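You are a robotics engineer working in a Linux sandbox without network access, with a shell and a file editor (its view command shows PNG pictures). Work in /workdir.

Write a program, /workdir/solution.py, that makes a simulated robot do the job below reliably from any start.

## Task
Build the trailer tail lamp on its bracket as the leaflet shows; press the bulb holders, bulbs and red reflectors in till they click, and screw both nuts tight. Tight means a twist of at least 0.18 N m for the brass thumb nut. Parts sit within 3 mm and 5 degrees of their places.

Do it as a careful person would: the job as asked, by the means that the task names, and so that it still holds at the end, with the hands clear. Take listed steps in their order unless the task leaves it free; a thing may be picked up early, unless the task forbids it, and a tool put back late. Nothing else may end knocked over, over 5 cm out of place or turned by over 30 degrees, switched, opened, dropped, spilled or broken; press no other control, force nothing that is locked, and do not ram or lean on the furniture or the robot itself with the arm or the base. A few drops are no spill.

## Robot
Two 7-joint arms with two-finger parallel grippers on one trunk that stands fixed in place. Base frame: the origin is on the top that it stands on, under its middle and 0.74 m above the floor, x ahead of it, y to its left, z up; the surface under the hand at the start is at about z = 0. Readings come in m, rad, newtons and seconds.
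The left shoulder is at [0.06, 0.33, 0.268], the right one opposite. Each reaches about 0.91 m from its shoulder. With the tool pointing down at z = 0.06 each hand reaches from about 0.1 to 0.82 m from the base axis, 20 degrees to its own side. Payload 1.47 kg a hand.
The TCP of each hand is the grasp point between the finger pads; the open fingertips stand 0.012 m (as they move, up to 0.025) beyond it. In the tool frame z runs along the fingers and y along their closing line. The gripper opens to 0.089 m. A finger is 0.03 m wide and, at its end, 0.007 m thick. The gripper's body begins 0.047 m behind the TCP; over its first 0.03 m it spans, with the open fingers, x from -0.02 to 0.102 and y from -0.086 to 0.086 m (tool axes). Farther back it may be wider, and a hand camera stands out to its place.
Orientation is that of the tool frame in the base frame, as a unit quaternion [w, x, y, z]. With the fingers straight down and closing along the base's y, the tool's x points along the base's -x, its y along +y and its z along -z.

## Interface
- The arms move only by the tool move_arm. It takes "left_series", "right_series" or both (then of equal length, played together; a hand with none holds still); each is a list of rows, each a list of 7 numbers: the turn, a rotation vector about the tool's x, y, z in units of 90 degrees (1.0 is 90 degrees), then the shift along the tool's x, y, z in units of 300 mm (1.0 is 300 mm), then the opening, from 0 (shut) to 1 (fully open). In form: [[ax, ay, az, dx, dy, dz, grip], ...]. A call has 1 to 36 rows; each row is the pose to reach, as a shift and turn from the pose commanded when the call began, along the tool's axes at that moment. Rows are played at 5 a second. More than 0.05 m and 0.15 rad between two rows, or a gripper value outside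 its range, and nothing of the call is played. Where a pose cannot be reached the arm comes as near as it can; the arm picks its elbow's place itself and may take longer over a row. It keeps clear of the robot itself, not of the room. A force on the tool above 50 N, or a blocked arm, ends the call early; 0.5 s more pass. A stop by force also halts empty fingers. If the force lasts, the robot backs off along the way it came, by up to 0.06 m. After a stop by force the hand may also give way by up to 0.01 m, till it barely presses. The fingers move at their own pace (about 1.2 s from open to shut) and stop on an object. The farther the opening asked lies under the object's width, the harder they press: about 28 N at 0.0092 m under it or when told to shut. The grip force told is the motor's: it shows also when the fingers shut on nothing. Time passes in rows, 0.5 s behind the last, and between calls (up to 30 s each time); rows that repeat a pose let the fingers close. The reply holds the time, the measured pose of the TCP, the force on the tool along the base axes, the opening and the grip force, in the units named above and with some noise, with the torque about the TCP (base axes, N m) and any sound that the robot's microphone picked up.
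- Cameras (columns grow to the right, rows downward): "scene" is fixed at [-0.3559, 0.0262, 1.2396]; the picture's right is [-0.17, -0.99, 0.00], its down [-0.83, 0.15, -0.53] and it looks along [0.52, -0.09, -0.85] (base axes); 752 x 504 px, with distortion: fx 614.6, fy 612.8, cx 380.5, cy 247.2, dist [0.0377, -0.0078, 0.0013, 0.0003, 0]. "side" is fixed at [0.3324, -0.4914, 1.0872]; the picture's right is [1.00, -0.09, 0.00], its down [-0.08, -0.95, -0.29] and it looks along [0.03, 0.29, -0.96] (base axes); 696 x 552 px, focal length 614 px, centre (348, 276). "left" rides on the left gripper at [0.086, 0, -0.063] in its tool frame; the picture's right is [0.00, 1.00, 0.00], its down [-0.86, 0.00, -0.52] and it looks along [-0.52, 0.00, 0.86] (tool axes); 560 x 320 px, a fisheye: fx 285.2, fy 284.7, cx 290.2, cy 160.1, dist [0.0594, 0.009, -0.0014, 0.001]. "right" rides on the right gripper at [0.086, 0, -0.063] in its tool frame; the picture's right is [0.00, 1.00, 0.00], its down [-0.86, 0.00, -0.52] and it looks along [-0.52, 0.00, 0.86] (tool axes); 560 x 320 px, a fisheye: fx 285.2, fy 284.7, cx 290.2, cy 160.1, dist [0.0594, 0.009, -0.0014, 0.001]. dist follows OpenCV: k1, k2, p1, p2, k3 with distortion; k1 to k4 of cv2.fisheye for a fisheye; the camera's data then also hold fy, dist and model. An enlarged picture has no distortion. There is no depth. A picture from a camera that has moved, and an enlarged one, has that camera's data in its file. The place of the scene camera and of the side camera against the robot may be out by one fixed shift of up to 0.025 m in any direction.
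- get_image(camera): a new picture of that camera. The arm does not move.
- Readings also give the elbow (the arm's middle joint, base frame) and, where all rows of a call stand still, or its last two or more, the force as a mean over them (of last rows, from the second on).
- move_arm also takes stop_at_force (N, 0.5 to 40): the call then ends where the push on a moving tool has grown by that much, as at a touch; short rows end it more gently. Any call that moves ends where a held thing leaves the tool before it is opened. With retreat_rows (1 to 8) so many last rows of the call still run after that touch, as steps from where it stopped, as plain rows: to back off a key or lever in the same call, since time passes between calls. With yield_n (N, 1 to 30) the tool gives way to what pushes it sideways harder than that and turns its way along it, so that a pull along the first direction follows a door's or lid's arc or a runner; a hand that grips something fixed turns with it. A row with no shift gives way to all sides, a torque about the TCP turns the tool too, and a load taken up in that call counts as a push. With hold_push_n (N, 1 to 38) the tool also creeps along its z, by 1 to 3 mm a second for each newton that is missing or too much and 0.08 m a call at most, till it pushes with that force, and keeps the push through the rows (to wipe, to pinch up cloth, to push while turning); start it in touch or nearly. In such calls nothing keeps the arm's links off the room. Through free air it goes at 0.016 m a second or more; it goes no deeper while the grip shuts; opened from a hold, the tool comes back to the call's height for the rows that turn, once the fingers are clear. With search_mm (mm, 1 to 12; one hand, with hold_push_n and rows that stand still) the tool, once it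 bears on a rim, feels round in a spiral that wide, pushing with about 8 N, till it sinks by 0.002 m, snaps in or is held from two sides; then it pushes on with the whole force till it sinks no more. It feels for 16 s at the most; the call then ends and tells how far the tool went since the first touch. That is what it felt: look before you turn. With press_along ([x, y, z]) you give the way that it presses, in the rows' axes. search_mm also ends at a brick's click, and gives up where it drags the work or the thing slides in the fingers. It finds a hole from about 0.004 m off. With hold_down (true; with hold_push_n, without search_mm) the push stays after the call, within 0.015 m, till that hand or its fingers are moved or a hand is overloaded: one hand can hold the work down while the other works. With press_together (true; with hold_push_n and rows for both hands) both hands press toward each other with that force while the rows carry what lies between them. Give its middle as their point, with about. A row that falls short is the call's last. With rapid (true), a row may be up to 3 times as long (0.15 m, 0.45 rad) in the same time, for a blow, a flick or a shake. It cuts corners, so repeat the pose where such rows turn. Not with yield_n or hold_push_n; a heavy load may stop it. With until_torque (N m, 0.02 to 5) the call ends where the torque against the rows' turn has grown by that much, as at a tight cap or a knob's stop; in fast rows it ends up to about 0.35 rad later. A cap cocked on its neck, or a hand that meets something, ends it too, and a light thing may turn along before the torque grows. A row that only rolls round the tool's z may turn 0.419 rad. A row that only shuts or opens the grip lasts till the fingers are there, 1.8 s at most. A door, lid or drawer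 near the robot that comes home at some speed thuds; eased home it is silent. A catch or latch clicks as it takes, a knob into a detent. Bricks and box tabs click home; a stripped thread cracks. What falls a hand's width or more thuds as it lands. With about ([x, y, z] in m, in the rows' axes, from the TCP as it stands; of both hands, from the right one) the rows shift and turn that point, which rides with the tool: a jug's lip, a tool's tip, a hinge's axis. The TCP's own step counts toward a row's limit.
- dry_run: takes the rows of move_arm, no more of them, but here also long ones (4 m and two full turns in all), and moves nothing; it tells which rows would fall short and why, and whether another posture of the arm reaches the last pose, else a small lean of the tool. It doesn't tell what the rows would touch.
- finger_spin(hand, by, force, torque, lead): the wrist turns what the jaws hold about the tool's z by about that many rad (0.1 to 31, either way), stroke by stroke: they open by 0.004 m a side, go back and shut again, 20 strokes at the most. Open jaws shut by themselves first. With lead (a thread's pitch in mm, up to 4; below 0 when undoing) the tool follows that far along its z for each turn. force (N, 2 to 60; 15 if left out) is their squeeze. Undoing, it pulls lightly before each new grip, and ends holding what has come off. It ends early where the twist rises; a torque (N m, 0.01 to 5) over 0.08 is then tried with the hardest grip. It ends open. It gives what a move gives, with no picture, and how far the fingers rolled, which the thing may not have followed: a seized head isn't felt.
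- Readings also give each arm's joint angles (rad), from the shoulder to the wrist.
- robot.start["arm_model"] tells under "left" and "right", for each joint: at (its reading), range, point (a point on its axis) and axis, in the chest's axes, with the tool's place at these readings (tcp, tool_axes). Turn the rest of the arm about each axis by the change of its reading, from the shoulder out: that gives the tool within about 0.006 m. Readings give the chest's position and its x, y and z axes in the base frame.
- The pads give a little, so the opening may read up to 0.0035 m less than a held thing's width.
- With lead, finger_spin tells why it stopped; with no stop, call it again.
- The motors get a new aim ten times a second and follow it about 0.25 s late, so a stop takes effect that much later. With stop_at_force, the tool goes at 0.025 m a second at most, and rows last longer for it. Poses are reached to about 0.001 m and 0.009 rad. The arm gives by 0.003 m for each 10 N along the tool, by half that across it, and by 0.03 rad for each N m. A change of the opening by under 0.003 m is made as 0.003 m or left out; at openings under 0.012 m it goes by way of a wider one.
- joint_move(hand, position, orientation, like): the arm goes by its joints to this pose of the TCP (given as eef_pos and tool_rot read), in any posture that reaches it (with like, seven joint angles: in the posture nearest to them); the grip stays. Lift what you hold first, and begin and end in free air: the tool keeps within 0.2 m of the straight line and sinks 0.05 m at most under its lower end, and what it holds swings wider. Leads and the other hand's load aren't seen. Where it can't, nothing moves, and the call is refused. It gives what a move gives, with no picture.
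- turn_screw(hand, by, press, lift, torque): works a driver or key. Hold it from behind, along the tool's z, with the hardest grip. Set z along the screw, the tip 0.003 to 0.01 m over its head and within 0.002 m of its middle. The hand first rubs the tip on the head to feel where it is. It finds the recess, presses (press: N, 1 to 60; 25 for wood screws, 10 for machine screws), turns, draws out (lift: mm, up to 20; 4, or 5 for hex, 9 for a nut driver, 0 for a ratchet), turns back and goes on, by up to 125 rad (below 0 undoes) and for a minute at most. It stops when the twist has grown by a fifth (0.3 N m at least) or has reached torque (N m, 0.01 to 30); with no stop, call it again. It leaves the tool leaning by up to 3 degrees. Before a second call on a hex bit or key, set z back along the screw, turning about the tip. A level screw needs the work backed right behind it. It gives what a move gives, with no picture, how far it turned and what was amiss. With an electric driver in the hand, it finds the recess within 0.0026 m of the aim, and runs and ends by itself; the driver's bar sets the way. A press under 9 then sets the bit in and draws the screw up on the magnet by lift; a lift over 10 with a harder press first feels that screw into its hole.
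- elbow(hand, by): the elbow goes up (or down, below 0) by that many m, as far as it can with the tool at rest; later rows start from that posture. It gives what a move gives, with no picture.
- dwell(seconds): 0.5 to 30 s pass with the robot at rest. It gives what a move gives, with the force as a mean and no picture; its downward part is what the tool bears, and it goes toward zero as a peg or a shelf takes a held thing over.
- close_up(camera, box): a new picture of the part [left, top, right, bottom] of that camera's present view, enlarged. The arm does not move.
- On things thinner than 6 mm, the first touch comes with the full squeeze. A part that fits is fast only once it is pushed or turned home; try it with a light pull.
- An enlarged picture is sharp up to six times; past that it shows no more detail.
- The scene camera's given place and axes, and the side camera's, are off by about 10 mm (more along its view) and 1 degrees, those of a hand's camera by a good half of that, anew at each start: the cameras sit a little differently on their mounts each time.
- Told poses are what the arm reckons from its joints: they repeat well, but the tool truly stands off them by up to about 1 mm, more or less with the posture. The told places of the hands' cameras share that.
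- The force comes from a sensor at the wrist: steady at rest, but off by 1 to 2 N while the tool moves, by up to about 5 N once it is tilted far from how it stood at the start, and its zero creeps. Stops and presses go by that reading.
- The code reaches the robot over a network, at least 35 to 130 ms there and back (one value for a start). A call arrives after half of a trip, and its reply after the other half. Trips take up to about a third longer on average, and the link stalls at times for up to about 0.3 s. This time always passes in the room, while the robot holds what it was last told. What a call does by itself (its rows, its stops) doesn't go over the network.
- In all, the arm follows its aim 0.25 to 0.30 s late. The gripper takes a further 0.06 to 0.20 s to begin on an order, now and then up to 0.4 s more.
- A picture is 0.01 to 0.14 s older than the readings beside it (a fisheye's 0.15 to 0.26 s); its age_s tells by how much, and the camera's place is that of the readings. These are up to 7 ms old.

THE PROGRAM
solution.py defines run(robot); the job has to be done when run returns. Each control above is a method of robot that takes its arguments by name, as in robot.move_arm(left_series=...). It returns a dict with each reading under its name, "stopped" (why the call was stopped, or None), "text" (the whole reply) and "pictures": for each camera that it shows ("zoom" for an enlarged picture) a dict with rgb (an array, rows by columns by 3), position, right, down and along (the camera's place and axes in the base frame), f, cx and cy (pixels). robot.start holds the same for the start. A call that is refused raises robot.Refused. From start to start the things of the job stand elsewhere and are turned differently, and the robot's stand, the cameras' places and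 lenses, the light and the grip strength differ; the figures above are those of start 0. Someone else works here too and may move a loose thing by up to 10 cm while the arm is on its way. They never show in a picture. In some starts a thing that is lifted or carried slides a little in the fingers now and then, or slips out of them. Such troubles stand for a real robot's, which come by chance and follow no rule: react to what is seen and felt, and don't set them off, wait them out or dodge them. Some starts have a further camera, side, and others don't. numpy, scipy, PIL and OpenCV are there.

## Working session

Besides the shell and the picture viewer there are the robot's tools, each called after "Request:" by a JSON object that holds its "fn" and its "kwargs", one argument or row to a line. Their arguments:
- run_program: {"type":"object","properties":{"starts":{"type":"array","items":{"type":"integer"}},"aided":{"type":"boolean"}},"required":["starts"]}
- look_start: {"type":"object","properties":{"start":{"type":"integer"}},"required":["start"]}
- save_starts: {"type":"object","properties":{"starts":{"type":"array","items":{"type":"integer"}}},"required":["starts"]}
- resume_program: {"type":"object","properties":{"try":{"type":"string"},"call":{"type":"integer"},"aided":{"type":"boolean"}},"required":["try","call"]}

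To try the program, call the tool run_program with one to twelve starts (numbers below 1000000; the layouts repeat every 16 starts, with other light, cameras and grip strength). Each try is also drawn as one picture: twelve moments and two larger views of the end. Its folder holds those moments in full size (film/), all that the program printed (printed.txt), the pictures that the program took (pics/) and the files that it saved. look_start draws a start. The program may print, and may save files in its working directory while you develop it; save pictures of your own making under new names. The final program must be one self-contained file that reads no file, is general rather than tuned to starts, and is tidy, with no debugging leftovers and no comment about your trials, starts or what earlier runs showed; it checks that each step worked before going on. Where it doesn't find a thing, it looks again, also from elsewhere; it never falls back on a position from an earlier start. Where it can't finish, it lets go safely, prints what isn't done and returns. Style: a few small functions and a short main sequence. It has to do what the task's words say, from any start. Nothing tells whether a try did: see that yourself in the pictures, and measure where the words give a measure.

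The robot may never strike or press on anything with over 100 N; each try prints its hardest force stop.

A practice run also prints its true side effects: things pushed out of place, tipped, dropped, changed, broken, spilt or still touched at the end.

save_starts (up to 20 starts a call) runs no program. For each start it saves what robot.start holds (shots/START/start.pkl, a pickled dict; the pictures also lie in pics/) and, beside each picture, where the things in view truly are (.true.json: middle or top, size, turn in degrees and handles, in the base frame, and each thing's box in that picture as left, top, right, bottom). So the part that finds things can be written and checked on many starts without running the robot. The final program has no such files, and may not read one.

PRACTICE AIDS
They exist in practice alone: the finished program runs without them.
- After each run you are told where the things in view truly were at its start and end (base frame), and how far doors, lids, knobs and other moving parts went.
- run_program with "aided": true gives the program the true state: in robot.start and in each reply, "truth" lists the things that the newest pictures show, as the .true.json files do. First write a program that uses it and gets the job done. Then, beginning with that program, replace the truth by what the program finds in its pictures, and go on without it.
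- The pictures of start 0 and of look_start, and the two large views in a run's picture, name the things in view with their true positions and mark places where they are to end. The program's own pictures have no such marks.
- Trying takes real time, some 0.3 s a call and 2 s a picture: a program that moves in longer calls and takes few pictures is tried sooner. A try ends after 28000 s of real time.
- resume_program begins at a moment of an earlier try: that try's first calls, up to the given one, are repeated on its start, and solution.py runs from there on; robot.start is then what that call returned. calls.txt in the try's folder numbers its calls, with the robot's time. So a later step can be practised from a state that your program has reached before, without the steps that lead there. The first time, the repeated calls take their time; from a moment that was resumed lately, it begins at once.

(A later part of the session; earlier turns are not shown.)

```bash
cd /workdir; cat src/60_seeing.py src/70_world.py
```

```text
# ---------------------------------------------------------------- finding shapes in pictures

def sample(image, pixels):
    pixels = np.float32(pixels)
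    return cv2.remap(image, pixels[..., 0], pixels[..., 1], cv2.INTER_LINEAR, borderMode=cv2.BORDER_REPLICATE)


def match_edges(view, shape, pose, reach, blocks):
    """The picture's edge next to each visible edge point of the shape, up to some metres off.

    Gives the points, the normal of the plane through the eye and that edge, and how clear the edge is (0 to 1).
    """
    eye = view.camera.p
    points, directions = shape.edges(pose.inverse() @ eye)
    points, directions = pose @ points, directions @ pose.R.T
    seen = view.sees(points, blocks, 0.001)
    points, directions = points[seen], directions[seen]
    if not len(points):
        return points, points, np.zeros(0), 0.0
    at = view.pixels(points)
    along = unit(view.pixels(points + 1e-4 * directions) - at)
    across = along[:, ::-1] * [1, -1]
    span = np.maximum(reach * view.f / np.linalg.norm(points - eye, axis=1), 1.2)
    steps = np.linspace(-1.2, 1.2, 2 * int(min(span.max(), 20)) + 9)
    spots = at[:, None] + (span[:, None] * steps)[..., None] * across[:, None]
    gx, gy = (sample(slope, spots) for slope in view.slopes)
    slope, stray = (np.linalg.norm(gx * way[:, None, :1] + gy * way[:, None, 1:], axis=2) for way in (across, along))
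    clear = np.clip((slope ** 2 - 4 * stray ** 2) / (slope ** 2 + 1.0), 0.0, 1.0)
    a, b, c = slope[:, :-2], slope[:, 1:-1], slope[:, 2:]
    clear = clear[:, 1:-1] * ((b >= a) & (b > c))
    best = np.arange(len(at)), np.argmax(clear * b ** 0.3 * np.exp(-steps[1:-1] ** 2), 1)
    shift = steps[1:-1][best[1]] + (steps[1] - steps[0]) * np.clip(0.5 * (a - c)[best] / np.minimum((a - 2 * b + c)[best], -1e-9), -1, 1)
    found = at + (span * shift)[:, None] * across
    return points, unit(np.cross(view.rays(found), view.rays(found + along))), clear[best], seen.mean()


def fit(views, shape, pose, spread, reaches, blocks=(), axes=np.eye(3), calibrate=False):
    """Move a shape till its edges lie on those in the views.

    The spread tells how far it may be off: three shifts and three turns along the given axes. With calibrate,
    the place of the camera on its hand is put right as well.
    """
    arm, change = views[0].arm, np.zeros(12)
    start, mount = pose, arm.camera_error
    stiffness = np.diag(np.r_[spread, [0.005, 0.005, 0.01, 0.01, 0.01, 0.01] if calibrate else np.full(6, 1e-7)] ** -2.0)
    for reach in reaches:
        matches = [(view, view.camera, *match_edges(view, shape, pose, reach, blocks)[:3]) for view in views]
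        rows, misses, weights, noises = [], [], [], []
        for view, camera, points, normals, clear in matches:
            rows.append(np.c_[normals @ axes, np.cross(points - pose.p, normals) @ axes,
                              -normals @ camera.R, -np.cross(points - camera.p, normals) @ camera.R])
            misses.append(((points - camera.p) * normals).sum(1))
            noises.append(0.25 * np.maximum(reach, 1.5 * np.linalg.norm(points - camera.p, axis=1) / view.f))
            weights.append(clear * min(1.0, 60 / (len(clear) + 1)))
        rows, misses, weights, noises = (np.concatenate(x) for x in (rows, misses, weights, noises))
        step = np.zeros(12)
        for width in (4.0, 2.0, 1.5, 1.0, 1.0):
            w = weights / (noises ** 2 + ((misses + rows @ step) / width) ** 2)
            step = -np.linalg.solve((rows.T * w) @ rows + stiffness, (rows.T * w) @ misses + stiffness @ change)
        change += step
        pose = start.nudged(np.r_[axes @ change[:3], axes @ change[3:6]])
        if calibrate:
            arm.camera_error = mount @ Pose(change[6:9], turn(change[9:]))
    return pose


def likeness(view, shape, pose, blocks=()):
    """How well the picture shows the shape in this pose (0 to 1), and what share of it is in sight."""
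    _, _, clear, share = match_edges(view, shape, pose, 0.2 * shape.step, blocks)
    colours = [1.0]
    for colour, spots in shape.spots(pose.inverse() @ view.camera.p).items():
        spots = (pose @ spots)[view.sees(pose @ spots, blocks)]
        colours.append(view.look_up(view.colour(colour), spots).mean() if len(spots) else 0.5)
    return (clear.mean() * min(1.0, 0.25 + min(colours)) if share else 0.0), share


def coloured_spots(view, colour, height, size, stride):
    """Points at a height over the table where the picture shows a colour, and edges within some distance."""
    wide = int(size * view.scale) + 1
    patch = cv2.dilate(view.colour(colour), np.ones((2 * stride + 1,) * 2)) > 0.5
    patch &= cv2.blur(np.abs(view.grain(1.0)), (wide, wide)) > 0.12
    rays, eye = view.rays(np.argwhere(patch[::stride, ::stride])[:, ::-1] * stride), view.camera.p
    rays = rays[unit(rays)[:, 2] < -0.45]
    return eye + rays * ((height - eye[2]) / rays[:, 2:])


def guesses(view, shape, stance, yaws, blocks, count, within):
    """Rough poses for a thing that rests in the given stance: where its colours and edges suit the picture best."""
    colour, main = next(iter(shape.paint.items()))
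    size, stride = np.ptp(shape.skin, axis=0).max(), max(1, round(0.9 * shape.step * view.scale))
    anchor = main[np.argmin(np.linalg.norm(main - main.mean(0), axis=1))]
    spots = coloured_spots(view, colour, (stance @ anchor)[2], min(2 * size, 0.11), stride)
    spots = spots[within.distance(spots) < 0]
    spots, found, chosen = spots[view.sees(spots, blocks)], [], []
    for yaw in yaws:
        pose = upright([0, 0, 0], yaw) @ stance
        pose, good, paint = pose.shifted(-(pose @ anchor)), spots, np.ones(len(spots))
        for name, places in shape.spots(pose.inverse() @ UP).items():
            paint = np.minimum(paint, view.look_up(view.colour(name), good, pose @ places).mean(1))
            good, paint = good[paint > 0.45], paint[paint > 0.45]
        tiles = np.floor(good[:, :2] / (size + 0.04)) @ [1, 1000]
        for tile in np.unique(tiles):
            here, middle = good[tiles == tile], good[tiles == tile].mean(0)
            points, directions = (x[::1 + len(x) // 70] @ pose.R.T for x in shape.edges(pose.shifted(middle).inverse() @ view.camera.p))
            along = unit(np.subtract(*view.pixels(points + pose.p + middle + [1e-4 * directions, 0 * directions]))) @ [1, -1j]
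            edges = (view.look_up(view.grain(0.5 * stride), here, points + pose.p) @ np.complex64(-along ** 2)).real / (len(points) + 1)
            score = edges * np.minimum(1.0, 0.25 + paint[tiles == tile])
            for _ in range(2):
                k = np.argmax(score)
                found.append((score[k], pose.shifted(here[k])))
                score[np.linalg.norm(here - here[k], axis=1) < min(0.6 * size, 0.02)] = 0.0
    for score, pose in sorted(found, key=lambda f: -f[0]):
        if score > 0.25 and len(chosen) < count and all(np.abs(pose @ shape.skin - p @ shape.skin).max() > 3 * shape.step for p in chosen):
            chosen.append(pose)
    return chosen


# ---------------------------------------------------------------- knowing where everything is

SURE, HUNCH = 0.55, 0.3  # the likeness from which a thing counts as seen, or as worth a closer look
FURNITURE = [GASKET, COVER, RACK, TAPE, CAN]
SMALL_PARTS = [*HOLDERS, *BULBS, *LENSES, CUP, CUP, CUP, NUT, NUT, REFLECTOR, REFLECTOR]


@dataclass(eq=False)
class Part:
    """One thing on the bench. It has no pose while it is in a hand or not found."""
    kind: Kind
    pose: Pose = None
    last_seen: np.ndarray = None
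    handled: bool = False
    fast: bool = False
    fitted: bool = False

    def __str__(self):
        return self.kind.name

    @property
    def middle(self):
        return self.pose @ self.kind.shape.middle

    def lose(self):
        self.last_seen, self.pose = self.middle if self.pose else self.last_seen, None

    def stances(self):
        """The ways in which it may rest, each with the turns to try. Once handled, it may have fallen over."""
        kind = self.kind
        if not self.handled:
            return [(kind.stance, kind.yaws)]
        if not kind.round:
            return [(kind.resting(0), kind.yaws), (upright([0, 0, 0.015]), kind.yaws)]
        return [(kind.resting(0), (0,)), (kind.resting(np.pi / 2), around(24)), (kind.resting(np.pi), (0,))]


def first(cell, kind):
    return next(part for part in cell.parts if part.kind is kind)


def bench(cell):
    return block(cell.lamp, (-0.66, 0.66), (-0.42, 0.42), (-1, 1))


def squared(kind, pose):
    """The pose with a slight tilt taken out; a round thing that lies is rolled till its y is level."""
    axis = pose.R[:, 2]
    if np.sin(pose.tilt) < 0.05:
        return Pose(pose.p, turn(np.cross(axis, UP * np.sign(axis[2]))) @ pose.R)
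    side = unit(np.cross(UP, axis))
    return Pose(pose.p, np.array([np.cross(side, axis), side, axis]).T) if kind.round and lies(pose) else pose


def ground_under(blocks, point):
    """The height of the highest of the blocks that lies under a point, or else of the bench."""
    tops = [b.pose.p[2] + b.half[2] for b in blocks if b.pose.tilt < 0.05 and b.distance(np.r_[point[:2], b.pose.p[2]]) < 0]
    return max([0.0, *[top for top in tops if top < point[2]]])


def grounded(cell, part, pose):
    """The pose set right down on what is under the part, or on its stand, where it is nearly there."""
    low, stand = ((p @ part.kind.shape.skin)[:, 2].min() for p in (pose, part.kind.stance))
    ground = ground_under(cell.blocks([part]), pose @ part.kind.shape.middle + UP * 0.003)
    return next((pose.shifted(UP * (z - low)) for z in (max(stand, ground), ground) if abs(z - low) < 0.005), pose)


def examine(views, kind, pose, blocks, aside=0.01, height=0.001, tilt=0.005):
    """Fit a thing from a pose that may be off by so much. Gives how well the views show it there, and its pose."""
    shape, standing = kind.shape, np.sin(pose.tilt) < 0.05
    spread = [aside, aside, height, *[tilt if standing else 0.06] * 2, 1e-4 if standing and kind.round else 20 * aside]
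    pose = fit(views, shape, pose, spread, shape.step * np.array([1.5, 1.2, 0.8, 0.5, 0.3, 0.2]), blocks)
    each = [fit([view], shape, pose, [0.001] * 3 + [0.003] * 3, [0.001, 0.0005], blocks) for view in views] if views[1:] else [pose]
    scores, shares = np.array([likeness(view, shape, own, blocks) for view, own in zip(views, each)]).T
    weights = (shares / [np.linalg.norm(view.camera.p - pose.p) for view in views]) ** 2 + 1e-9
    return np.average(scores, weights=weights) * min(1.0, shares.max() / 0.6), squared(kind, pose)


def recognise(cell, views, kinds, within):
    """Give places to the missing things of some kinds, the clearest first; doubtful ones are kept as hunches."""
    blocks, found, checked = cell.blocks(), [], []
    missing = [part for part in cell.parts if part.kind in kinds and not part.pose and all(arm.load is not part for arm in cell.arms)]
    for view, part in itertools.product(views, {(part.kind, part.handled): part for part in missing}.values()):
        for stance, yaws in part.stances():
            for guess in guesses(view, part.kind.shape, stance, yaws, blocks, 4, within):
                found.append((*examine([view], part.kind, guess, blocks), part.kind, view))
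    for score, pose, kind, view in sorted(found, key=lambda f: -f[0]):
        if score > HUNCH and all(k is not kind or np.linalg.norm(p.p - pose.p) > 2 * kind.shape.step for _, p, k in checked):
            near = [v for v in views if v is view or np.linalg.norm(v.camera.p - pose.p) < 0.55]
            checked.append((*examine(near, kind, pose, blocks), kind))
    for score, pose, kind in sorted(checked, key=lambda f: -f[0]):
        part, middle = next((part for part in missing if part.kind is kind and not part.pose), None), pose @ kind.shape.middle
        if part and within.distance(middle) < 0 < gap(np.r_[middle, 0.003][None], cell.own + cell.blocks()):
            if score > SURE:
                part.pose = pose
            elif score > HUNCH:
                cell.hunches.append((score, kind, middle))


def take_stock(cell, views):
    """Find what is missing in the views: large things first, as they hide the small ones."""
    recognise(cell, views, [LEAFLET], block(cell.lamp, (-0.4, 0.4), (0.1, 0.42), (0, 0.3)))
    recognise(cell, views, FURNITURE, bench(cell))
    rack, rest, gasket = (first(cell, kind) for kind in (RACK, REST, GASKET))
    if gasket.pose and not rest.pose:
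        rest.pose = gasket.pose @ GASKET.stance.inverse()
    views = [view for view in views if np.linalg.norm(view.camera.p - view.point) < 0.6]
    if rack.pose:
        recognise(cell, views, [WASHER], block(rack.pose, (-0.045, 0.045), (-0.02, 0.02), (0, 0.03)))
    recognise(cell, views, SMALL_PARTS + [part.kind for part in cell.parts if part.handled], bench(cell))
    if first(cell, LEAFLET).pose:
        cell.keep_out.pop("leaflet", None)
    if all(first(cell, kind).pose for kind in (TAPE, CAN)):
        cell.keep_out.pop("unseen", None)


def places_to_look(cell, part):
    """Where to look for a part, from how far and how widely: at hunches, where it was last seen, and all over."""
    points = cell.lamp @ grid((-0.54, 0.54), (-0.3, 0.3), 0.18)
    start = cell.lamp.p if part.last_seen is None else part.last_seen * [1, 1, 0]
    points = [start] * 2 + sorted(points[points[:, 0] > -0.2], key=lambda point: np.linalg.norm(point - start))
    size = np.ptp(part.kind.shape.skin, axis=0).max()
    for point in points * 2:
        for _ in range(3):
            hunches = [h for h in cell.hunches if h[1] is part.kind and gap(np.r_[h[2], 0][None], cell.blocks()) > 0]
            if hunches:
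                place = max(hunches, key=lambda h: h[0])[2]
                yield place * [1, 1, 0], 0.22 + 0.6 * size, 0.25 + size
                cell.hunches = [h for h in cell.hunches if h[1] is not part.kind or np.linalg.norm(h[2] - place) > 0.03]
        yield point, 0.3 + 0.4 * size, 0.55


def look_for(cell, part):
    """Take new pictures, from changing sides, till a missing part shows."""
    for count, (point, distance, angle) in enumerate(places_to_look(cell, part)):
        if part.pose:
            return
        view = look_at(cell.arms, point, distance, angle, whim=min(2.0, 0.7 * count))
        if view:
            take_stock(cell, [view])
    if not part.pose:
        raise Stuck(f"the {part} is nowhere to be seen")


def find_bracket(cell):
    """Look over the bench from high up, with either arm and in several directions, till the bracket shows."""
    cell.keep_out["unseen"] = block(upright([0, 0, 0]), (-2, 2), (-2, 2), (0, 0.27))
    arms, views, found = sorted(cell.arms, key=lambda arm: abs(arm.pose.p[1])), [], []
    for inward, lean in ((0.45, 0.6), (0.2, 0.75), (0.6, 0.35), (0.0, 0.5)):
        for arm in arms + arms[:1]:
            bearing = -inward * np.sign(arm.chain.shoulder[1])
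            lookout = downward(arm.chain.shoulder * [1, 1, 0] + level(bearing) * 0.27 + UP * 0.44, bearing, lean)
            for posture in arm.postures([lookout], (0.0,))[0]:
                if np.linalg.norm(arm.pose.p - lookout.p) > 0.02:
                    arm.travel(posture, tries=3)
        for arm in arms:
            views.append(view := View(arm, arm.pose @ CAMERA @ [0, -0.05, 1], 0.75))
            for guess in guesses(view, BRACKET.shape, BRACKET.stance, BRACKET.yaws, (), 3, post([0, 0, -1], 0.9, 2)):
                pose = fit([view], BRACKET.shape, guess, [0.02, 0.02, 0.005, 0.01, 0.01, 0.05], [0.008, 0.005, 0.003, 0.002])
                found.append((np.prod(likeness(view, BRACKET.shape, pose)), upright(pose.p * [1, 1, 0], pose.yaw)))
        if any(score > SURE for score, _ in found):
            return max(found, key=lambda f: f[0])[1], views
    raise Trouble("the bracket is nowhere to be seen")


def calibrate(arm, views, lamp):
    """Work out from pictures of the bracket how the camera sits on the hand; gives the bracket's pose."""
    shape = BRACKET.shape
    views = [view for view in views if view.arm is arm and view.sees(lamp @ shape.skin).mean() > 0.4]
    if len(views) >= 2:
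        reaches = np.array([12, 12, 8, 8, 5, 5, 3, 2, 1, 0.6, 0.6]) * MM
        lamp = fit(views, shape, lamp, [0.02, 0.02, 1e-4, 1e-4, 1e-4, 0.05], reaches, calibrate=True)
        if np.median([likeness(view, shape, lamp)[0] for view in views]) > SURE:
            return lamp
    raise Trouble(f"the {arm.name} camera does not agree with itself on the bracket")


def lookout_points(cell):
    """Points on the bench whose surroundings together cover it."""
    points = [[u, v if abs(u) > 0.3 else min(v, 0.1), 0] for u in (-0.45, -0.16, 0.16, 0.45) for v in (-0.32, -0.05, 0.22)]
    return [point for point in cell.lamp @ points if point[0] > -0.2]


def survey(cell):
    """Find the bracket, calibrate both cameras on it, and find everything else."""
    lamp, views = find_bracket(cell)
    cell.lamp = lamp
    cell.parts = [Part(BRACKET, lamp)] + [Part(kind) for kind in [LEAFLET, REST, *FURNITURE, *SMALL_PARTS, WASHER, WASHER]]
    cell.keep_out = {"wall": block(lamp, (-2, 2), (0.39, 1), (0, 2)), "unseen": block(lamp, (-2, 2), (-2, 2), (0, 0.13)),
                     "leaflet": block(lamp, (-0.3, 0.3), (0.17, 0.4), (0, 0.29))}
    for arm in cell.arms:
        arm.choose_rest()
    for arm in cell.arms:
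        views += [look_at([arm], lamp @ [0, -0.02, 0], 0.3, 0.55, 0.45, side + np.array([-0.6, -0.2, 0.2, 0.6])) for side in around(3)]
        views += [look_at([arm], point, 0.42, 0.55, 0.35) for point in lookout_points(cell) if (point[1] > 0) == (arm.name == "left")]
    views = [view for view in views if view]
    left, right = (calibrate(arm, views, lamp) for arm in cell.arms)
    cell.lamp = cell.parts[0].pose = upright((left.p + right.p) * [0.5, 0.5, 0], heading(left.R[:, 0] + right.R[:, 0]))
    take_stock(cell, views)
    for part in cell.parts:
        if part.kind is not REST:
            look_for(cell, part)
```

```bash
cd /workdir; cat src/80_planning.py src/85_handling.py
```

```text
# ---------------------------------------------------------------- choosing how to move a part

HOVER = 0.07


@dataclass
class Plan:
    """One pick and place: which arm, how it holds the part, and its postures above both ends."""
    cost: float
    arm: Arm
    hold: Pose
    opening: float
    source: Pose
    target: Pose
    above_source: np.ndarray
    above_target: np.ndarray


def slant(tool):
    return np.pi - tool.tilt


def backed(tool, way):
    """A tool pose drawn back along the fingers."""
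    return raised(tool, way) if slant(tool) < 0.1 else tool.shifted(-way * tool.R[:, 2])


def floor_under(kind, pose):
    """The part's pose above the lowest level that the fingertips may reach beside it."""
    heights = (pose @ kind.shape.skin)[:, 2]
    margin = min(0.002, np.ptp(heights) / 10)
    return pose.shifted(-UP * max(margin, heights.min() + min(kind.grip.lowest, margin)))


def holds(kind, floors):
    """Tool poses in a part's frame that grip it well and keep the fingertips above the floors, each with a cost."""
    line, length = np.linspace(*kind.grip.band, 24)[:, None] * UP, np.ptp(kind.grip.band)
    offsets = grid((-0.012, 0.012), (-0.015, 0.028), 0.0005)[:, [0, 2, 1]]
    for lean in around(32)[:17]:
        axes = downward([0, 0, 0], 0, lean).R
        tips = line.mean(0) + offsets @ axes.T
        corners = tips[:, None] + oblong((-15, 15), np.array([-1, 1]) * (kind.grip.width / MM / 2 + 12), 0)[1:] @ axes.T
        clear = np.all([(floor @ corners)[..., 2].min(1) > -1e-6 for floor in floors], 0)
        across, _, ahead = np.moveaxis((line - tips[:, None]) @ axes, -1, 0)
        covered = length * ((np.abs(across) < 0.013) & (ahead < -0.0005)).mean(1) * clear
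        merit = covered + clear * (0.05 * offsets[:, 2] - 0.1 * np.abs(offsets[:, 0]))
        best = np.argmax(merit)
        for k in {best, *[np.argmax(merit - 9 * np.abs(offsets[:, 0] - x)) for x in (-0.009, 0.0, 0.009)]}:
            if covered[k] > min(0.004, 0.33 * length):
                hold = Pose(tips[k] - tip_reach(kind.grip.width) * axes[:, 2], axes)
                cost = max(0.0, 1 - covered[k] / min(length, 0.012)) + 20 * abs(offsets[k, 0]) + 0.8 * (k != best)
                yield from [(cost, hold), (cost, hold.spun(np.pi))]


def reach(arm, tools, back, openings, but):
    """At which of the tool poses an arm can work, coming from back(tool): numbers, costs, and postures back there."""
    hand = np.concatenate([hand_balls(opening) for opening in openings])
    hand[hand[:, 3] > 0.01, 3] += 0.004
    q, numbers = arm.postures(tools)
    deep, least, backs = q, np.ones((len(q), 3)), [back(tool).p - tool.p for tool in tools]
    for share in (0.0, 0.1, 0.4, 1.0):
        if not len(q):
            break
        q, true = arm.chain.solve([tools[k].shifted(share * backs[k]) for k in numbers], q)
        room = arm.clearance(q, hand, but)
        true &= (room > [0.0003, 0.001, -0.0005]).all(1) & (np.abs(q - deep).max(1) < 1.0)
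        q, deep, numbers, least = q[true], deep[true], numbers[true], np.minimum(least, room if share else 1.0)[true]
    tight = np.clip(1 - least[:, :2] / [0.007, 0.02], 0, 1) ** 2 @ [1.5, 1.0]
    return numbers, tight + np.maximum(arm.awkwardness(deep), arm.awkwardness(q)), q


@dataclass
class Taking:
    """One way for an arm to take a part from where it is."""
    cost: float
    arm: Arm
    part: Part
    pose: Pose
    hold: Pose
    opening: float

    @cached_property
    def approaches(self):
        """The poses of the part that the arm can take it in, with costs and the postures to come from."""
        sources = self.part.kind.alike(self.pose, 24)
        tools = [source @ self.hold for source in sources]
        openings = self.opening, self.part.kind.grip.width
        numbers, costs, postures = reach(self.arm, tools, lambda tool: backed(tool, HOVER), openings, [self.part])
        return [sources[k] for k in numbers], costs, postures


def takings(cell, part, stance, floor, steepest, whim):
    """The ways to take a part so that it can be put down in a stance, the best first."""
    kind, found = part.kind, []
    for roll in (0, 0.2, -0.2, 0.4, -0.4) if kind.round and lies(part.pose) else (0,):
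        pose = part.pose.spun(roll)
        for cost, hold in holds(kind, [floor_under(kind, pose), floor]):
            slants = slant(pose @ hold), slant(stance @ hold)
            if slants[0] < 1.25 and slants[1] < steepest:
                cost += 4 * abs(roll) + slants[0] ** 2 + (1.25 * slants[1] / steepest) ** 2
                found += [Taking(cost + narrow + 0.3 * arm.resting + whim * cell.random.random(), arm, part, pose, hold, kind.grip.width + play)
                          for narrow, play in ((0.0, 0.018), (0.7, 0.009)) for arm in cell.arms]
    return sorted(found, key=lambda taking: taking.cost)


def plan_move(ways, targets, extra, rise, whim):
    """The best way to bring a part to one of the target poses, or None."""
    best = None
    for way in ways:
        if best and way.cost > best.cost - 0.25:
            break
        (sources, taking, start), arm, random = way.approaches, way.arm, way.arm.cell.random
        if sources:
            tools, opening = [target @ way.hold for target in targets], way.part.kind.grip.width + 0.009
            k, placing, end = reach(arm, tools, lambda tool: raised(tool, rise), (opening,), [way.part])
            total = way.cost + taking[:, None] + placing + extra[k] + 0.06 * np.linalg.norm((start[:, None] - end) * JOINT_WEIGHTS, axis=2)
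            total += whim * random.random((len(sources), 1)) + whim * random.random(len(k))
            if len(k) and (not best or total.min() < best.cost):
                a, b = np.unravel_index(np.argmin(total), total.shape)
                best = Plan(total[a, b], arm, way.hold, way.opening, sources[a], targets[k[b]], start[a], end[b])
    return best


def plan_fitting(cell, part, step, whim):
    """A move straight to the part's seat, or None."""
    targets = part.kind.alike(step.seat(cell.lamp).shifted(UP * step.play), 48)
    ways = takings(cell, part, targets[0], upright([0, 0, -part.kind.grip.lowest]), 0.62, whim)
    return plan_move(ways, targets, np.zeros(len(targets)), max(step.entry + 0.025, 0.055), whim)


def free_spots(cell, part, seat):
    """Open places on the bench, near the part and easy for an arm that can also work at the seat; with costs."""
    spots = cell.lamp @ grid((-0.58, 0.58), (-0.33, 0.33), 0.02)
    size = np.ptp(part.kind.shape.skin, axis=0).max() / 2
    room = gap(np.c_[spots, np.full(len(spots), size)][:, None], [*cell.own, *cell.blocks([part]), *cell.keep_out.values()])
    reaches = [np.linalg.norm(np.r_[[seat.p], spots][:, :2] - arm.chain.shoulder[:2], axis=1) for arm in cell.arms]
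    awkward = np.maximum(np.abs(np.array(reaches) - 0.46) - 0.17, 0)
    cost = 8 * (awkward[:, 1:] + awkward[:, :1]).min(0) + 20 * np.maximum(0, 0.06 - room) + 100 * (room < 0.012)
    cost += 10 * np.maximum(0, 0.2 - spots[:, 0]) + 1.5 * np.linalg.norm(spots - (part.middle if part.pose else seat.p), axis=1) + np.linalg.norm(spots - seat.p, axis=1)
    for _ in range(24):
        k = np.argmin(cost)
        if cost[k] < 100:
            yield spots[k], cost[k]
        cost[np.linalg.norm(spots - spots[k], axis=1) < 0.07] = np.inf


def hard_to_raise(cell, pose):
    """A cost for a lying part whose top points where a leaning hand would have little room or reach."""
    wrist = pose.p + 0.2 * (pose.R[:, 2] + UP)
    off = min(abs(np.hypot(*(wrist - arm.chain.shoulder)[:2]) - 0.44) for arm in cell.arms)
    return 8 * max(0.0, off - 0.08) + 30 * (0.1 - gap(np.r_[wrist, 0.05][None], cell.own + cell.blocks()))


def plan_relay(cell, part, step, whim, tilt=0.0):
    """A move to an open place, or None. The part is to stand where it can be fitted from, or to lie where it can be raised."""
    spots, stance = list(free_spots(cell, part, step.seat(cell.lamp))), part.kind.resting(tilt)
    ways = takings(cell, part, stance, floor_under(part.kind, stance), 1.25, whim)
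    for group in [spots[k:k + 4] for k in range(0, len(spots), 4)]:
        targets = [upright(spot, yaw) @ stance for spot, _ in group for yaw in around(12)]
        costs = np.repeat([cost for _, cost in group], 12) + [hard_to_raise(cell, target) if tilt else 0.0 for target in targets]
        plan = plan_move(ways, targets, costs, 0.06, whim)
        if plan:
            here, part.pose = part.pose, plan.target
            onward, part.pose = (plan_relay if tilt else plan_fitting)(cell, part, step, 0.0), here
            if onward:
                return plan
    return None


def plan_next(cell, part, step, whim):
    """The next move for a part, and whether it leads to the seat."""
    direct = plan_fitting(cell, part, step, whim)
    plan = direct or plan_relay(cell, part, step, whim) or part.kind.round and plan_relay(cell, part, step, whim, np.pi / 2)
    if not plan:
        raise Stuck(f"no arm can take the {part} from where it lies")
    return plan, plan is direct


# ---------------------------------------------------------------- handling the parts

def go(arm, posture):
    if not arm.travel(posture):
        raise Trouble(f"the {arm.name} arm finds no way")


def look_close(arm, kind, pose):
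    return View(arm, pose @ kind.shape.middle, 0.4 if kind.round else 0.7)


def pick_up(cell, part, plan):
    """Look at the part from just above, grip it and lift it. False where it is not where the plan has it."""
    arm, kind = plan.arm, part.kind
    arm.set_fingers(plan.opening)
    go(arm, plan.above_source)
    view = look_close(arm, kind, plan.source)
    score, pose = examine([view], kind, grounded(cell, part, plan.source), cell.blocks([part]), height=0.0002)
    if score < 0.8 * SURE:
        part.lose()
        take_stock(cell, [view])
        return False
    part.pose = pose
    if np.abs(pose @ kind.shape.skin - plan.source @ kind.shape.skin).max() > 0.005:
        return False
    tool = pose @ plan.hold
    arm.home_in(backed(tool, 0.05))
    if arm.feel(tool.p - backed(tool, 0.05).p, 5, 0.005) and (tool.p - arm.pose.p) @ tool.R[:, 2] > 0.002:
        part.lose()
        raise Trouble(f"the fingers met something beside the {part}")
    arm.correct(tool)
    arm.set_fingers(0)
    part.handled = True
    if abs(arm.opening + 0.0005 - kind.grip.width) > 0.003:
        arm.set_fingers(plan.opening)
        part.lose()
        raise Trouble(f"the fingers did not close on the {part}")
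    arm.load, arm.in_hand = part, plan.hold.inverse().shifted((tool.p - arm.pose.p) @ tool.R * [1, 0, 1])
    part.lose()
    arm.move(raised(tool, 0.06), 0.015)
    return True


def check_load(arm, doubt=0):
    """Take a picture of what the hand holds and see how far it has slid down; with doubt, also sideways."""
    kind, tool = arm.load.kind, arm.pose
    held, across, found = tool @ arm.in_hand, tool.R[:, 1], []
    view, axes = View(arm, held @ kind.shape.middle, 0.7), np.array([np.cross(across, UP), across, UP]).T
    aside, down, lean = ((0.0001, 0.003, 0.002), (0.002, 0.0002, 0.002), (0.002, 0.002, 0.03))[doubt]
    spread = [aside, 0.002, down, 0.002, lean if kind.round else 0.03, 0.003]
    for drop in (0.0, 0.004, 0.008):
        pose = fit([view], kind.shape, held.shifted(-UP * drop), spread, np.array([3, 2, 1.5, 1, 0.6, 0.4]) * MM, axes=axes)
        found.append((match_edges(view, kind.shape, pose, 0.0005, ())[2].mean() - 10 * np.linalg.norm(pose.p - held.p), pose))
    score, pose = max(found, key=lambda f: f[0])
    if score > HUNCH:
        arm.in_hand = tool.inverse() @ pose.shifted(UP * min(0.0, held.p[2] - pose.p[2]))
    return view


def lamp_in(view, blocks):
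    """The bracket's pose as the arm that took the view has to reckon it, just here."""
    cell = view.arm.cell
    spread, reaches = [0.001, 0.001, 0.0005, 0.002, 0.002, 0.003], np.array([2, 1.5, 1, 0.6, 0.5]) * MM
    return fit([view], BRACKET.shape, cell.lamp, spread, reaches, cell.blocks([first(cell, BRACKET)]) + blocks)


def let_go(arm):
    part, arm.load = arm.load, None
    part.pose = squared(part.kind, arm.pose @ arm.in_hand)
    arm.set_fingers(part.kind.grip.width + 0.009)
    arm.move(arm.hover or raised(arm.aim, HOVER), 0.015)


def set_down(arm, target):
    """Lower the load onto the bench in the target pose, and let go."""
    part = arm.load
    check_load(arm)
    arm.move((target @ arm.in_hand.inverse()).shifted(UP * 0.02))
    if not arm.feel(-UP * 0.03, 2.5, 0.0015):
        raise Trouble(f"the {part} did not meet the bench")
    let_go(arm)
    part.pose = target


def insert(arm, step, target):
    """Lower the load into its seat, giving way or feeling round for the way in where it catches; and let go."""
    cell, part = arm.cell, arm.load
    for attempt in range(3):
        view = check_load(arm, attempt)
        lamp = lamp_in(view, part.kind.shape.blocks(arm.pose @ arm.in_hand))
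        seat = Pose(step.seat(lamp).p, turn(UP * (lamp.yaw - cell.lamp.yaw)) @ target.R)
        tool = seat @ arm.in_hand.inverse()
        arm.home_in(tool.shifted(UP * (step.entry + 0.008)))
        arm.feel(-UP * (step.entry + 0.012))
        for way_in in [{"yield_n": 1}] * part.kind.round + [{"search_mm": 3 + attempt}]:
            if arm.pose.p[2] - tool.p[2] > step.play:
                arm.push(7, 3, **way_in)
                arm.push(1.5, 1.5, yield_n=1)
        if arm.pose.p[2] - tool.p[2] < step.play:
            let_go(arm)
            part.pose = seat
            return
        arm.move(tool.shifted(UP * step.entry), 0.012)
        arm.move(arm.hover)
    raise Trouble(f"the {part} does not go into its seat")


def check_seat(arm, part, step):
    """Look at a part that should be in its seat, if need be from other sides too, and take its pose from the picture."""
    cell, kind, seat = arm.cell, part.kind, step.seat(arm.cell.lamp)
    for attempt in range(4):
        view = look_at(cell.arms, part.middle, 0.2, 0.6, 0.6, whim=2.0) if attempt else look_close(arm, kind, seat)
        fits = [examine([view], kind, seat.shifted(UP * z), cell.blocks([part]), 0.0006, 0.003, 0.02)
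                for z in (0, 0.003, 0.006, step.entry) if view]
        score, pose = max(fits, key=lambda f: f[0], default=(0.0, None))
        if score > HUNCH:
            part.pose = pose
            return
    part.lose()


def work_above(cell, part, height, opening, leans=(0.0,)):
    """Bring an empty hand over a part in its seat. Gives the arm, and the tool pose with the fingertips at a height."""
    tools, costs, found = [], [], []
    for yaw, lean in itertools.product(cell.lamp.yaw + around(24), leans):
        tool = downward([0, 0, 0], yaw, lean)
        tools.append(tool.shifted([*part.pose.p[:2], height] - tool @ [-0.014 * np.sign(lean), 0, tip_reach(opening)]))
        costs.append(10 * abs(lean))
    for arm in cell.arms:
        numbers, more, postures = reach(arm, tools, lambda tool: raised(tool, 0.05), (opening,), [part])
        found += zip(np.array(costs)[numbers] + more + 0.1 * arm.distance(postures) + 0.5 * arm.resting, [arm] * len(more), numbers, postures)
    for _, arm, k, posture in sorted(found, key=lambda f: f[0])[:4]:
        arm.set_fingers(opening)
        if arm.travel(posture):
            return arm, tools[k]
    raise Trouble(f"no arm can work above the {part}")


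def press_home(cell, part, step):
    """Push on the part with the fingertips, harder and harder, till it clicks or is felt to be home."""
    top = step.seat(cell.lamp).p[2] + part.kind.shape.skin[:, 2].max()
    arm, tool = work_above(cell, part, top, step.fingers, np.arange(-3, 7) * 0.2)
    arm.home_in(tool.shifted(UP * (step.entry + 0.003)))
    clicks = cell.clicks
    if arm.feel(-UP * (step.entry + 0.008), 3) and arm.pose.p[2] - tool.p[2] < step.play + 0.003:
        for force in (12, 17, 22, 27, 32, 38, 38):
            if cell.clicks == clicks:
                arm.push(force, 2, yield_n=1.2)
        arm.push(1.5, 2.5, yield_n=1.2)
        part.fast = cell.clicks > clicks or abs(arm.pose.p[2] - tool.p[2]) < 0.0005
    arm.move(arm.hover, 0.015)
    return arm


def screw_tight(cell, part, step):
    """Spin the nut down its stud till the twist reaches its mark."""
    arm, tool = work_above(cell, part, step.seat(cell.lamp).p[2] + 0.014, 0.036)
    arm.move(tool.shifted(UP * 0.02))
    for count in range(6):
        arm.home_in(tool.shifted(-UP * min(0.0025 * count, 0.007)))
        reply = arm.heed(cell.call("finger_spin", hand=arm.name, by=4 * np.pi, lead=1.25, torque=0.25), None)
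        arm.asked, tool = arm.opening, Pose(tool.p, downward(tool.p, arm.pose.yaw).R)
        if "rose to the torque" in reply["text"]:
            part.fast = True
            break
    arm.move(Pose(arm.hover.p, arm.aim.R), 0.015)
    return arm


def put_back(plan):
    """Set a load down again: where it came from, else on an open place, else gently on whatever is below."""
    arm, part = plan.arm, plan.arm.load
    stance = plan.source.shifted(-plan.source.p * [1, 1, 0] - UP * (plan.source @ part.kind.shape.skin)[:, 2].min())
    spots = itertools.islice(free_spots(arm.cell, part, plan.source), 6)
    targets = [plan.source] + [upright(spot, yaw) @ stance for spot, _ in spots for yaw in around(12)]
    tools = [target @ plan.hold for target in targets]
    numbers, costs, postures = reach(arm, tools, lambda tool: raised(tool, 0.06), (plan.opening,), [part])
    for k in np.argsort(costs + 2 * (numbers > 0))[:6]:
        if arm.travel(postures[k]):
            return set_down(arm, targets[numbers[k]])
    arm.feel(-UP * arm.aim.p[2], 2.5, 0.005)
    let_go(arm)
    part.lose()


def recover(cell):
    """After a trouble: back off, and free the hand of what it still holds."""
    for arm in cell.arms:
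        for attempt in range(4):
            try:
                arm.move(arm.hover or arm.aim.shifted(UP * 0.02 * (not arm.resting)), 0.015)
                if arm.load:
                    put_back(arm.plan)
                break
            except (Trouble, cell.robot.Refused):
                arm.hover = None
        if arm.load:
            raise Stuck(f"the {arm.load} cannot be set down")
```

```bash
cd /workdir; cat src/89_main.py dev/devtools.py dev/t20.py dev/mk.sh dev/lg.sh; cat /tmp/t20.txt | head -50
```

```text
# ---------------------------------------------------------------- the job

class Step:
    """Where a part belongs on the bracket, how far above that it may first touch, and how far it goes in freely (mm)."""

    def __init__(self, kind, place, entry, play, finish=None, fingers=0):
        self.kind, self.place, self.finish = kind, np.array(place) * MM, finish
        self.entry, self.play, self.fingers = entry * MM, play * MM, fingers * MM

    def seat(self, lamp):
        return lamp @ upright(self.place)

    def holds(self, lamp, part, tilt):
        """Whether the part is in this seat, and leans by no more than an angle."""
        pose = self.seat(lamp).inverse() @ part.pose
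        return np.hypot(*pose.p[:2]) < 0.003 and -0.003 < pose.p[2] < self.play + 0.003 and pose.tilt < tilt


STEPS = [Step(GASKET, (0, 0, 14), 56, 5),
         *[Step(kind, (x, 0, 4.5), 14, 7, press_home, 12) for kind, x in zip(HOLDERS, SOCKETS)],
         *[Step(CUP, (x, 0, 18), 15, 3) for x in SOCKETS],
         *[Step(kind, (x, 0, 20.5), 24, 5, press_home) for kind, x in zip(BULBS, SOCKETS)],
         *[Step(kind, (x, 0, 37), 27, 3.5) for kind, x in zip(LENSES, SOCKETS)],
         Step(COVER, (0, 0, 18), 58, 3),
         *[Step(WASHER, (x, 0, 52), 18, 6) for x in STUDS],
         *[Step(NUT, (x, 0, 55), 15, 10, screw_tight) for x in STUDS],
         *[Step(REFLECTOR, (x, PEG_LINE, 4), 7, 4, press_home, 16) for x in STUDS]]


def move_on(cell, part, step, whim):
    """Pick a part up and bring it to its seat, or to a place from where that can be done."""
    plan, fitting = plan_next(cell, part, step, whim)
    plan.arm.plan = plan
    if pick_up(cell, part, plan):
        go(plan.arm, plan.above_target)
        clicks, part.fast = cell.clicks, False
        if fitting:
            insert(plan.arm, step, plan.target)
            part.fast = cell.clicks > clicks
            check_seat(plan.arm, part, step)
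        else:
            set_down(plan.arm, plan.target)


def install(cell, step):
    """Get one part into its seat and fast there, however many moves and second tries that takes."""
    spare = [part for part in cell.parts if part.kind is step.kind and not part.fitted]
    part = min(spare, key=lambda part: np.linalg.norm(part.middle - step.seat(cell.lamp).p) if part.pose else np.inf)
    troubles = finishes = 0
    for _ in range(20):
        try:
            look_for(cell, part)
            loose = step.finish and not part.fast
            if not step.holds(cell.lamp, part, 0.16 if loose else 0.12) or loose and finishes == 3:
                finishes = 0
                move_on(cell, part, step, 0.3 * troubles)
            elif loose:
                finishes += 1
                check_seat(step.finish(cell, part, step), part, step)
            else:
                part.pose, part.fitted = step.seat(cell.lamp), True
                return
        except (Trouble, cell.robot.Refused) as trouble:
            print(f"{trouble}; trying again")
            troubles += 1
            recover(cell)
    raise Stuck(f"the {part} could not be fitted")


def run(robot):
    cell, left = Cell(robot), list(STEPS)
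    try:
        survey(cell)
        while left:
            install(cell, left[0])
            left.pop(0)
        print("The lamp is built.")
    except (Stuck, Trouble, robot.Refused) as trouble:
        print(f"Stopped: {trouble}. Not fitted: {', '.join(step.kind.name for step in left)}.")
    for arm in cell.arms:
        if arm.rest is not None and not arm.resting:
            with suppress(Trouble, robot.Refused):
                arm.park()
# ---- dev tools
import json, time, pickle, sys
from PIL import Image
np.set_printoptions(precision=4,suppress=True,linewidth=170)
LOG=open('log.txt','w',buffering=1)
def log(*a): print(*a,file=LOG)
_call=Cell.call
def _logged(self,control,**a):
    self.n=getattr(self,'n',0)+1
    try: r=_call(self,control,**a)
    except Exception as e:
        log(f'  [{self.n}] {control} REFUSED {e}',{k:np.round(v,3).tolist() for k,v in a.items() if k in('position','like')}); raise
    h=a.get('hand') or ('left' if 'left_series' in a else 'right')
    std=('clock','left_eef','left_tool','left_contact','left_wrist','left_gripper','left_joint','left_elbow','right_eef','right_tool','right_contact','right_wrist','right_gripper','right_joint','right_elbow','chest','left joints','right joints','truth','stops so far','left_mean','right_mean')
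    extra=' | '.join(l for l in r['text'].split('\n') if not l.startswith(std))
    extra=extra.replace('; the commanded pose now lies on the row\'s line, as far along as the tool got','').replace('the force on the tool changed by as much as was asked','FORCE').replace('; the commanded pose is now the measured one','')
    if 'left_eef_pos' in r and (control!='dwell' or extra):
        o={k:v for k,v in a.items() if not k.endswith('series') and k not in('hand','position','orientation','like','press_along')}
        log(f"  [{self.n}] {r['clock']:.0f}s {control[:5]} {h[0]} {o or ''} p{r[h+'_eef_pos']} F{r[h+'_contact_force']} w{r[h+'_gripper_width']} {extra}".replace(', ',','))
    elif control=='dry_run' and 'short' in r['text']: log(f'  [{self.n}] dry',r['text'])
    return r
Cell.call=_logged
_view=View.__init__
TAG=['']
def _saved(self,arm,point,angle):
    _view(self,arm,point,angle); c=arm.cell; self.name=f'v{c.n:04d}{TAG[0]}'
    Image.fromarray(self.rgb.astype(np.uint8)).save(self.name+'.png')
    d={k:getattr(self,k) for k in('f','centre','balls')}
    d.update(arm=arm.name,point=np.array(point),told=(self.told.p,self.told.R),tool=(self.tool.p,self.tool.R),error=(arm.camera_error.p,arm.camera_error.R),reading={k:v for k,v in c.reading.items() if k not in('pictures','text','arm_model','truth')},lamp=c.lamp and (c.lamp.p,c.lamp.R))
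    pickle.dump(d,open(self.name+'.pkl','wb')); log('  picture',self.name)
View.__init__=_saved
def revive(robot,s=8):
    """after a resume: give robot.start an arm model and readings"""
    st=pickle.load(open(f'/workdir/shots/{s}/start.pkl','rb'))
    if 'left_eef_pos' not in robot.start: robot.start.update({k:v for k,v in robot.dwell(seconds=.5).items() if k!='pictures'})
    robot.start['arm_model']=robot.start.get('arm_model') or st['arm_model']; robot.start['pictures']=st['pictures']
import builtins
def print(*a,**k):
    builtins.print(*a,**k) if 'file' in k else (builtins.print(*a,file=LOG),builtins.print(*a))
def _trace(name,show):
    f=globals()[name]
    def g(*a,**k):
        t=time.process_time()
        try: r=f(*a,**k)
        except Exception as e:
            log(f'{name} raised {type(e).__name__}: {e}'); raise
        s=show(r,*a,**k)
        if s: log(f'{name}: {s}'+(f' [{time.process_time()-t:.0f}s cpu]' if time.process_time()-t>3 else ''))
        return r
    globals()[name]=g
def _pp(p): return 'None' if not p else f'{p.p} yaw{p.yaw:.3f} tilt{p.tilt:.3f}'
def _stock(r,cell,views):
    pickle.dump([(str(p),p.pose and (p.pose.p,p.pose.R)) for p in cell.parts],open(f'stock{cell.n:04d}.pkl','wb'))
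    return 'missing '+', '.join(str(p) for p in cell.parts if not p.pose)+' | hunches '+', '.join(f'{k.name} {s:.2f} {m[:2].round(3)}' for s,k,m in cell.hunches)
_trace('take_stock',_stock)
_trace('survey',lambda r,cell:'lamp '+_pp(cell.lamp)+''.join(f'\n    {p}: {p.middle} yaw{p.pose.yaw:.2f}' for p in cell.parts if p.pose))
_trace('calibrate',lambda r,arm,*a:f'{arm.name} {_pp(r)} err {arm.camera_error.p} {turn_vector(arm.camera_error.R)}')
_trace('plan_next',lambda r,cell,part,step,whim:f'== {part} {"FIT" if r[1] else "RELAY"} {r[0].arm.name} cost{r[0].cost:.1f} slants {slant(r[0].source@r[0].hold):.2f} {slant(r[0].target@r[0].hold):.2f} open{r[0].opening:.3f} from {r[0].source.p} to {r[0].target.p} hold {r[0].hold.p}')
_trace('examine',lambda r,views,kind,pose,*a,**k:sys._getframe(2).f_code.co_name=='pick_up' and f'{views[0].name} {kind.name} {r[0]:.2f} moved {((r[1].p-pose.p)*1000).round(1)} -> {_pp(r[1])}')
_trace('lamp_in',lambda r,view,b:f'shift {(r.p-view.arm.cell.lamp.p)*1000} yaw {r.yaw-view.arm.cell.lamp.yaw:.4f} tilt {r.tilt:.4f}')
_cs=check_seat
def check_seat(arm,part,step):
    global examine
    e=examine; L=[]
    def examine(views,*a): r=e(views,*a); L.append((views[0].name,r[0])); return r
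    try: _cs(arm,part,step)
    finally: examine=e
    log('check_seat:',part,{n:[round(float(s),2) for m,s in L if m==n] for n,_ in L},part.pose and ((step.seat(arm.cell.lamp).inverse()@part.pose.p*1000).round(1),round(part.pose.tilt,3)),'fast' if part.fast else '')
_cl=check_load
def check_load(arm,doubt=0):
    b=arm.in_hand; v=_cl(arm,doubt); a=arm.in_hand; pickle.dump((str(arm.load),(b.p,b.R),(a.p,a.R)),open(v.name+'.hand','wb'))
    log(f'check_load: {v.name} shift {((a.p-b.p)*1000).round(1)} turn {turn_vector(a.R@b.R.T).round(3)} edges {match_edges(v,arm.load.kind.shape,arm.pose@a,.0005,())[2].mean():.2f}'); return v
_inst=install
def install(cell,step):
    log(f'#### STEP {STEPS.index(step)} {step.kind.name} at call {cell.n} clock {cell.reading["clock"]:.0f}')
    pickle.dump(dict(n=cell.n,lamp=(cell.lamp.p,cell.lamp.R),keep=list(cell.keep_out),parts=[(p.pose and (p.pose.p,p.pose.R),p.last_seen,p.handled,p.fast,p.fitted) for p in cell.parts],
        arms=[((a.camera_error.p,a.camera_error.R),a.rest,a.resting,a.asked,(a.aim.p,a.aim.R)) for a in cell.arms]),open(f'state{STEPS.index(step):02d}.pkl','wb'))
    return _inst(cell,step)
def load_state(robot,d,k,fresh=False):
    """a Cell as it was at the beginning of step k of the run in folder d"""
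    if not fresh: revive(robot,int(d.split('start')[-1])%16)
    S=pickle.load(open(f'/workdir/runs/{d}/state{k:02d}.pkl','rb')); c=Cell(robot); c.n=0 if fresh else S['n']; c.lamp=Pose(*S['lamp'])
    c.parts=[Part(BRACKET)]+[Part(kind) for kind in [LEAFLET,REST,*FURNITURE,*SMALL_PARTS,WASHER,WASHER]]
    for p,(P,*r) in zip(c.parts,S['parts']): p.pose=P and Pose(*P); p.last_seen,p.handled,p.fast,p.fitted=r
    c.keep_out={"wall": block(c.lamp, (-2, 2), (0.39, 1), (0, 2))}
    for a,(e,rest,resting,asked,aim) in zip(c.arms,S['arms']):
        a.camera_error=Pose(*e)
        if not fresh: a.rest,a.resting,a.asked,a.aim=rest,resting,asked,Pose(*aim)
    if fresh:
        for a in c.arms: a.choose_rest()
    return c
def which_start(robot,dirs):
    for d in dirs:
        st=pickle.load(open(f'/workdir/shots/{int(d.split("start")[-1])}/start.pkl','rb'))
        if np.allclose(st['left_eef_pos']+st['right_eef_pos'],robot.start['left_eef_pos']+robot.start['right_eef_pos'],atol=.002): return d
class Watchdog(BaseException): pass
LIMIT=dict(total=2600,step=420,since=0)
_call2=Cell.call
def _watched(self,control,**a):
    t=self.reading['clock']
    if t>LIMIT['total'] or t>LIMIT['since']+LIMIT['step']: raise Watchdog()
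    return _call2(self,control,**a)
Cell.call=_watched
_inst2=install
def install(cell,step):
    LIMIT['since']=cell.reading['clock']; return _inst2(cell,step)
_run=run
def run(robot):
    try: _run(robot)
    except Watchdog: print('WATCHDOG')
REC=open('rec.pkl','wb'); _call3=Cell.call
def _recorded(self,control,**a):
    J=lambda: {h:(self.reading[h+'_joint angles'],self.reading[h+'_gripper_width']) for h in('left','right')}
    before=J(); text='REFUSED'
    try: r=_call3(self,control,**a); text=r['text']; return r
    finally:
        if control not in('dwell','close_up'): pickle.dump(dict(n=self.n,control=control,hand=a.get('hand') or ('left' if 'left_series' in a else 'right'),args={k:v for k,v in a.items() if not k.endswith('series')},before=before,after=J(),text=text),REC); REC.flush()
Cell.call=_recorded
"""planner on recorded layouts"""
exec(open('data.py').read()); import time,sys
from multiprocessing import Pool
def world(d):
    s=int(d.split('start')[-1]); c=Cell(Mock(s%16,globals())); c.lamp=Pose(*pickle.load(open(d+'/cal.pkl','rb'))['lamp'])
    c.parts=[Part(BRACKET,c.lamp)]+[Part(k) for k in [LEAFLET,REST,*FURNITURE,*SMALL_PARTS,WASHER,WASHER]]; T=pickle.load(open(d+'/truth.pkl','rb'))
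    for p,(n,P) in zip(c.parts,pickle.load(open(d+'/stock.pkl','rb'))):
        p.pose=P and Pose(*P)
        if not P and p.kind is not REST and 'bulb' not in n:
            ok=c.lamp@grid((-.5,.5),(-.3,.3),.05); ok=ok[gap(np.c_[ok,np.full(len(ok),.07)][:,None],c.own+c.blocks())>0]; p.pose=upright(ok[np.argmin(np.linalg.norm(ok-[.5,0,0],axis=1))])
        if 'bulb' in n:
            t=[t for t in T if t['name']==n.replace(' ',' lamp ')][0]
            if not P or np.linalg.norm(p.middle-t['centre'])>.01: p.pose=upright(np.array(t['centre'])-[0,0,.0095],np.radians(t['yaw']))@LYING
    lf=c.parts[1]
    if (c.lamp.inverse()@lf.pose.p)[1]>.3: lf.pose=c.lamp@upright([-.069,.176,0])
    c.keep_out={"wall": block(c.lamp, (-2, 2), (0.39, 1), (0, 2))}
    for a in c.arms: a.choose_rest()
    return c
def job(d):
    c=world(d); out=[]; t0=time.time()
    for st in STEPS:
        part=min([p for p in c.parts if p.kind is st.kind and not p.fitted],key=lambda p:np.linalg.norm(p.middle-st.seat(c.lamp).p)); s=st.kind.name.split()[-1][:4]; t=time.time(); whim=0; note=False
        try:
            for k in range(6):
                plan,fitting=plan_next(c,part,st,whim); a=plan.arm; s+=f' {a.name[0]}{plan.cost:.1f}'+(f'/{slant(plan.source@plan.hold):.1f}' if slant(plan.source@plan.hold)>.05 else '')+(f'\\{slant(plan.target@plan.hold):.1f}' if slant(plan.target@plan.hold)>.05 else '')
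                note|=plan.cost>3.5
                try:
                    a.set_fingers(plan.opening); go(a,plan.above_source); a.move(plan.source@plan.hold); a.set_fingers(st.kind.grip.width); a.load,a.in_hand,part.pose=part,plan.hold.inverse(),None
                    a.move(raised(a.aim,.06)); go(a,plan.above_target); a.move(plan.target@plan.hold); let_go(a); part.pose=plan.target
                except Trouble as e: s+=' NOWAY'+'+'*bool(a.load); a.load=None; part.pose=plan.source; whim+=.3; note=True; continue
                if fitting: break
            else: s+=' LOOP'; note=True
            part.pose=st.seat(c.lamp)
            if st.finish is press_home: a,T=work_above(c,part,part.pose.p[2]+st.kind.shape.skin[:,2].max(),st.fingers,np.arange(-3,7)*.2); s+=f" P{a.name[0]}{slant(T):.1f}"; note|=slant(T)>.3
            if st.finish is screw_tight: a,T=work_above(c,part,part.pose.p[2]+.014,.036); s+=f" S{a.name[0]}"+"f"*int(abs(a.joints[4])>2)
        except (Trouble,Stuck) as e:
            s+=f' FAIL({e}) at {part.pose and part.pose.p.round(3)}'; note=True
            for a in c.arms: a.load=None
        part.pose,part.fitted=st.seat(c.lamp),True
        if note: out.append(s+(f' [{time.time()-t:.0f}s]' if time.time()-t>20 else ''))
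    return d[-2:],round(time.time()-t0),'; '.join(out)
if __name__=='__main__':
    with Pool(2,maxtasksperchild=1) as p:
        for r in p.imap(job,[r for r in RUNS if r[-2:] in sys.argv[1:]] or RUNS): print(*r,flush=True)
#!/bin/bash
# mk.sh exp.py : library + dev tools + experiment -> solution.py
cd /workdir; cat src/[0-8]*.py dev/devtools.py "$@" > solution.py; python3 -m py_compile solution.py
#!/bin/bash
# lg.sh run fromstep tostep : compact log of steps
d=$(ls -d /workdir/runs/*$1 | tail -1); awk -v a=$2 -v b=${3:-$2} '/^#### STEP/{s=$3+0;on=1} on&&s>=a&&s<=b' $d/log.txt | grep -v "^  picture" | sed -e "s/stopped in row [0-9]* ([a-z]* hand): //; s/{'stop_at_force': \([0-9.]*\)}/feel\1/; s/the [a-z]* tool went since the first touch/went/; s/move_/m/; s/'hold_push_n'/push/; s/'search_mm'/s/; s/np.float64//g; s/\([[, ]-\?\)0\./\1./g" | cut -c1-${W:-190}
t0 86 
t1 129 bulb l4.5/0.5\1.2 l0.5 Pl0.0; lens r4.4/0.6\0.6; refl l4.1/0.4\0.4 Pr1.2 [32s]
34 80 
35 76 bulb FAIL(no arm can take the red bulb from where it lies) at [0.867 0.169 0.009]
36 73 
   mock: falls short [0.18809973 0.349906   0.08793923]
37 78 
38 129 bulb r3.7/0.6\1.0 r0.8 Pr0.0; bulb l3.9/0.8\0.8 l0.9/0.2\0.2 Pr0.0; refl l4.1/0.4\0.4 Pr1.2 [31s]
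39 75 
41 86 bulb r4.7/1.0\0.6 l0.4 Pl0.0
43 133 bulb l3.7/0.4\1.2 l0.1 Pl0.0
44 74 bulb l4.7/0.4\1.2 l0.2 Pl0.0
45 104 bulb l5.3/0.5\1.2 l0.1 Pl0.0
46 74 
47 73 
```

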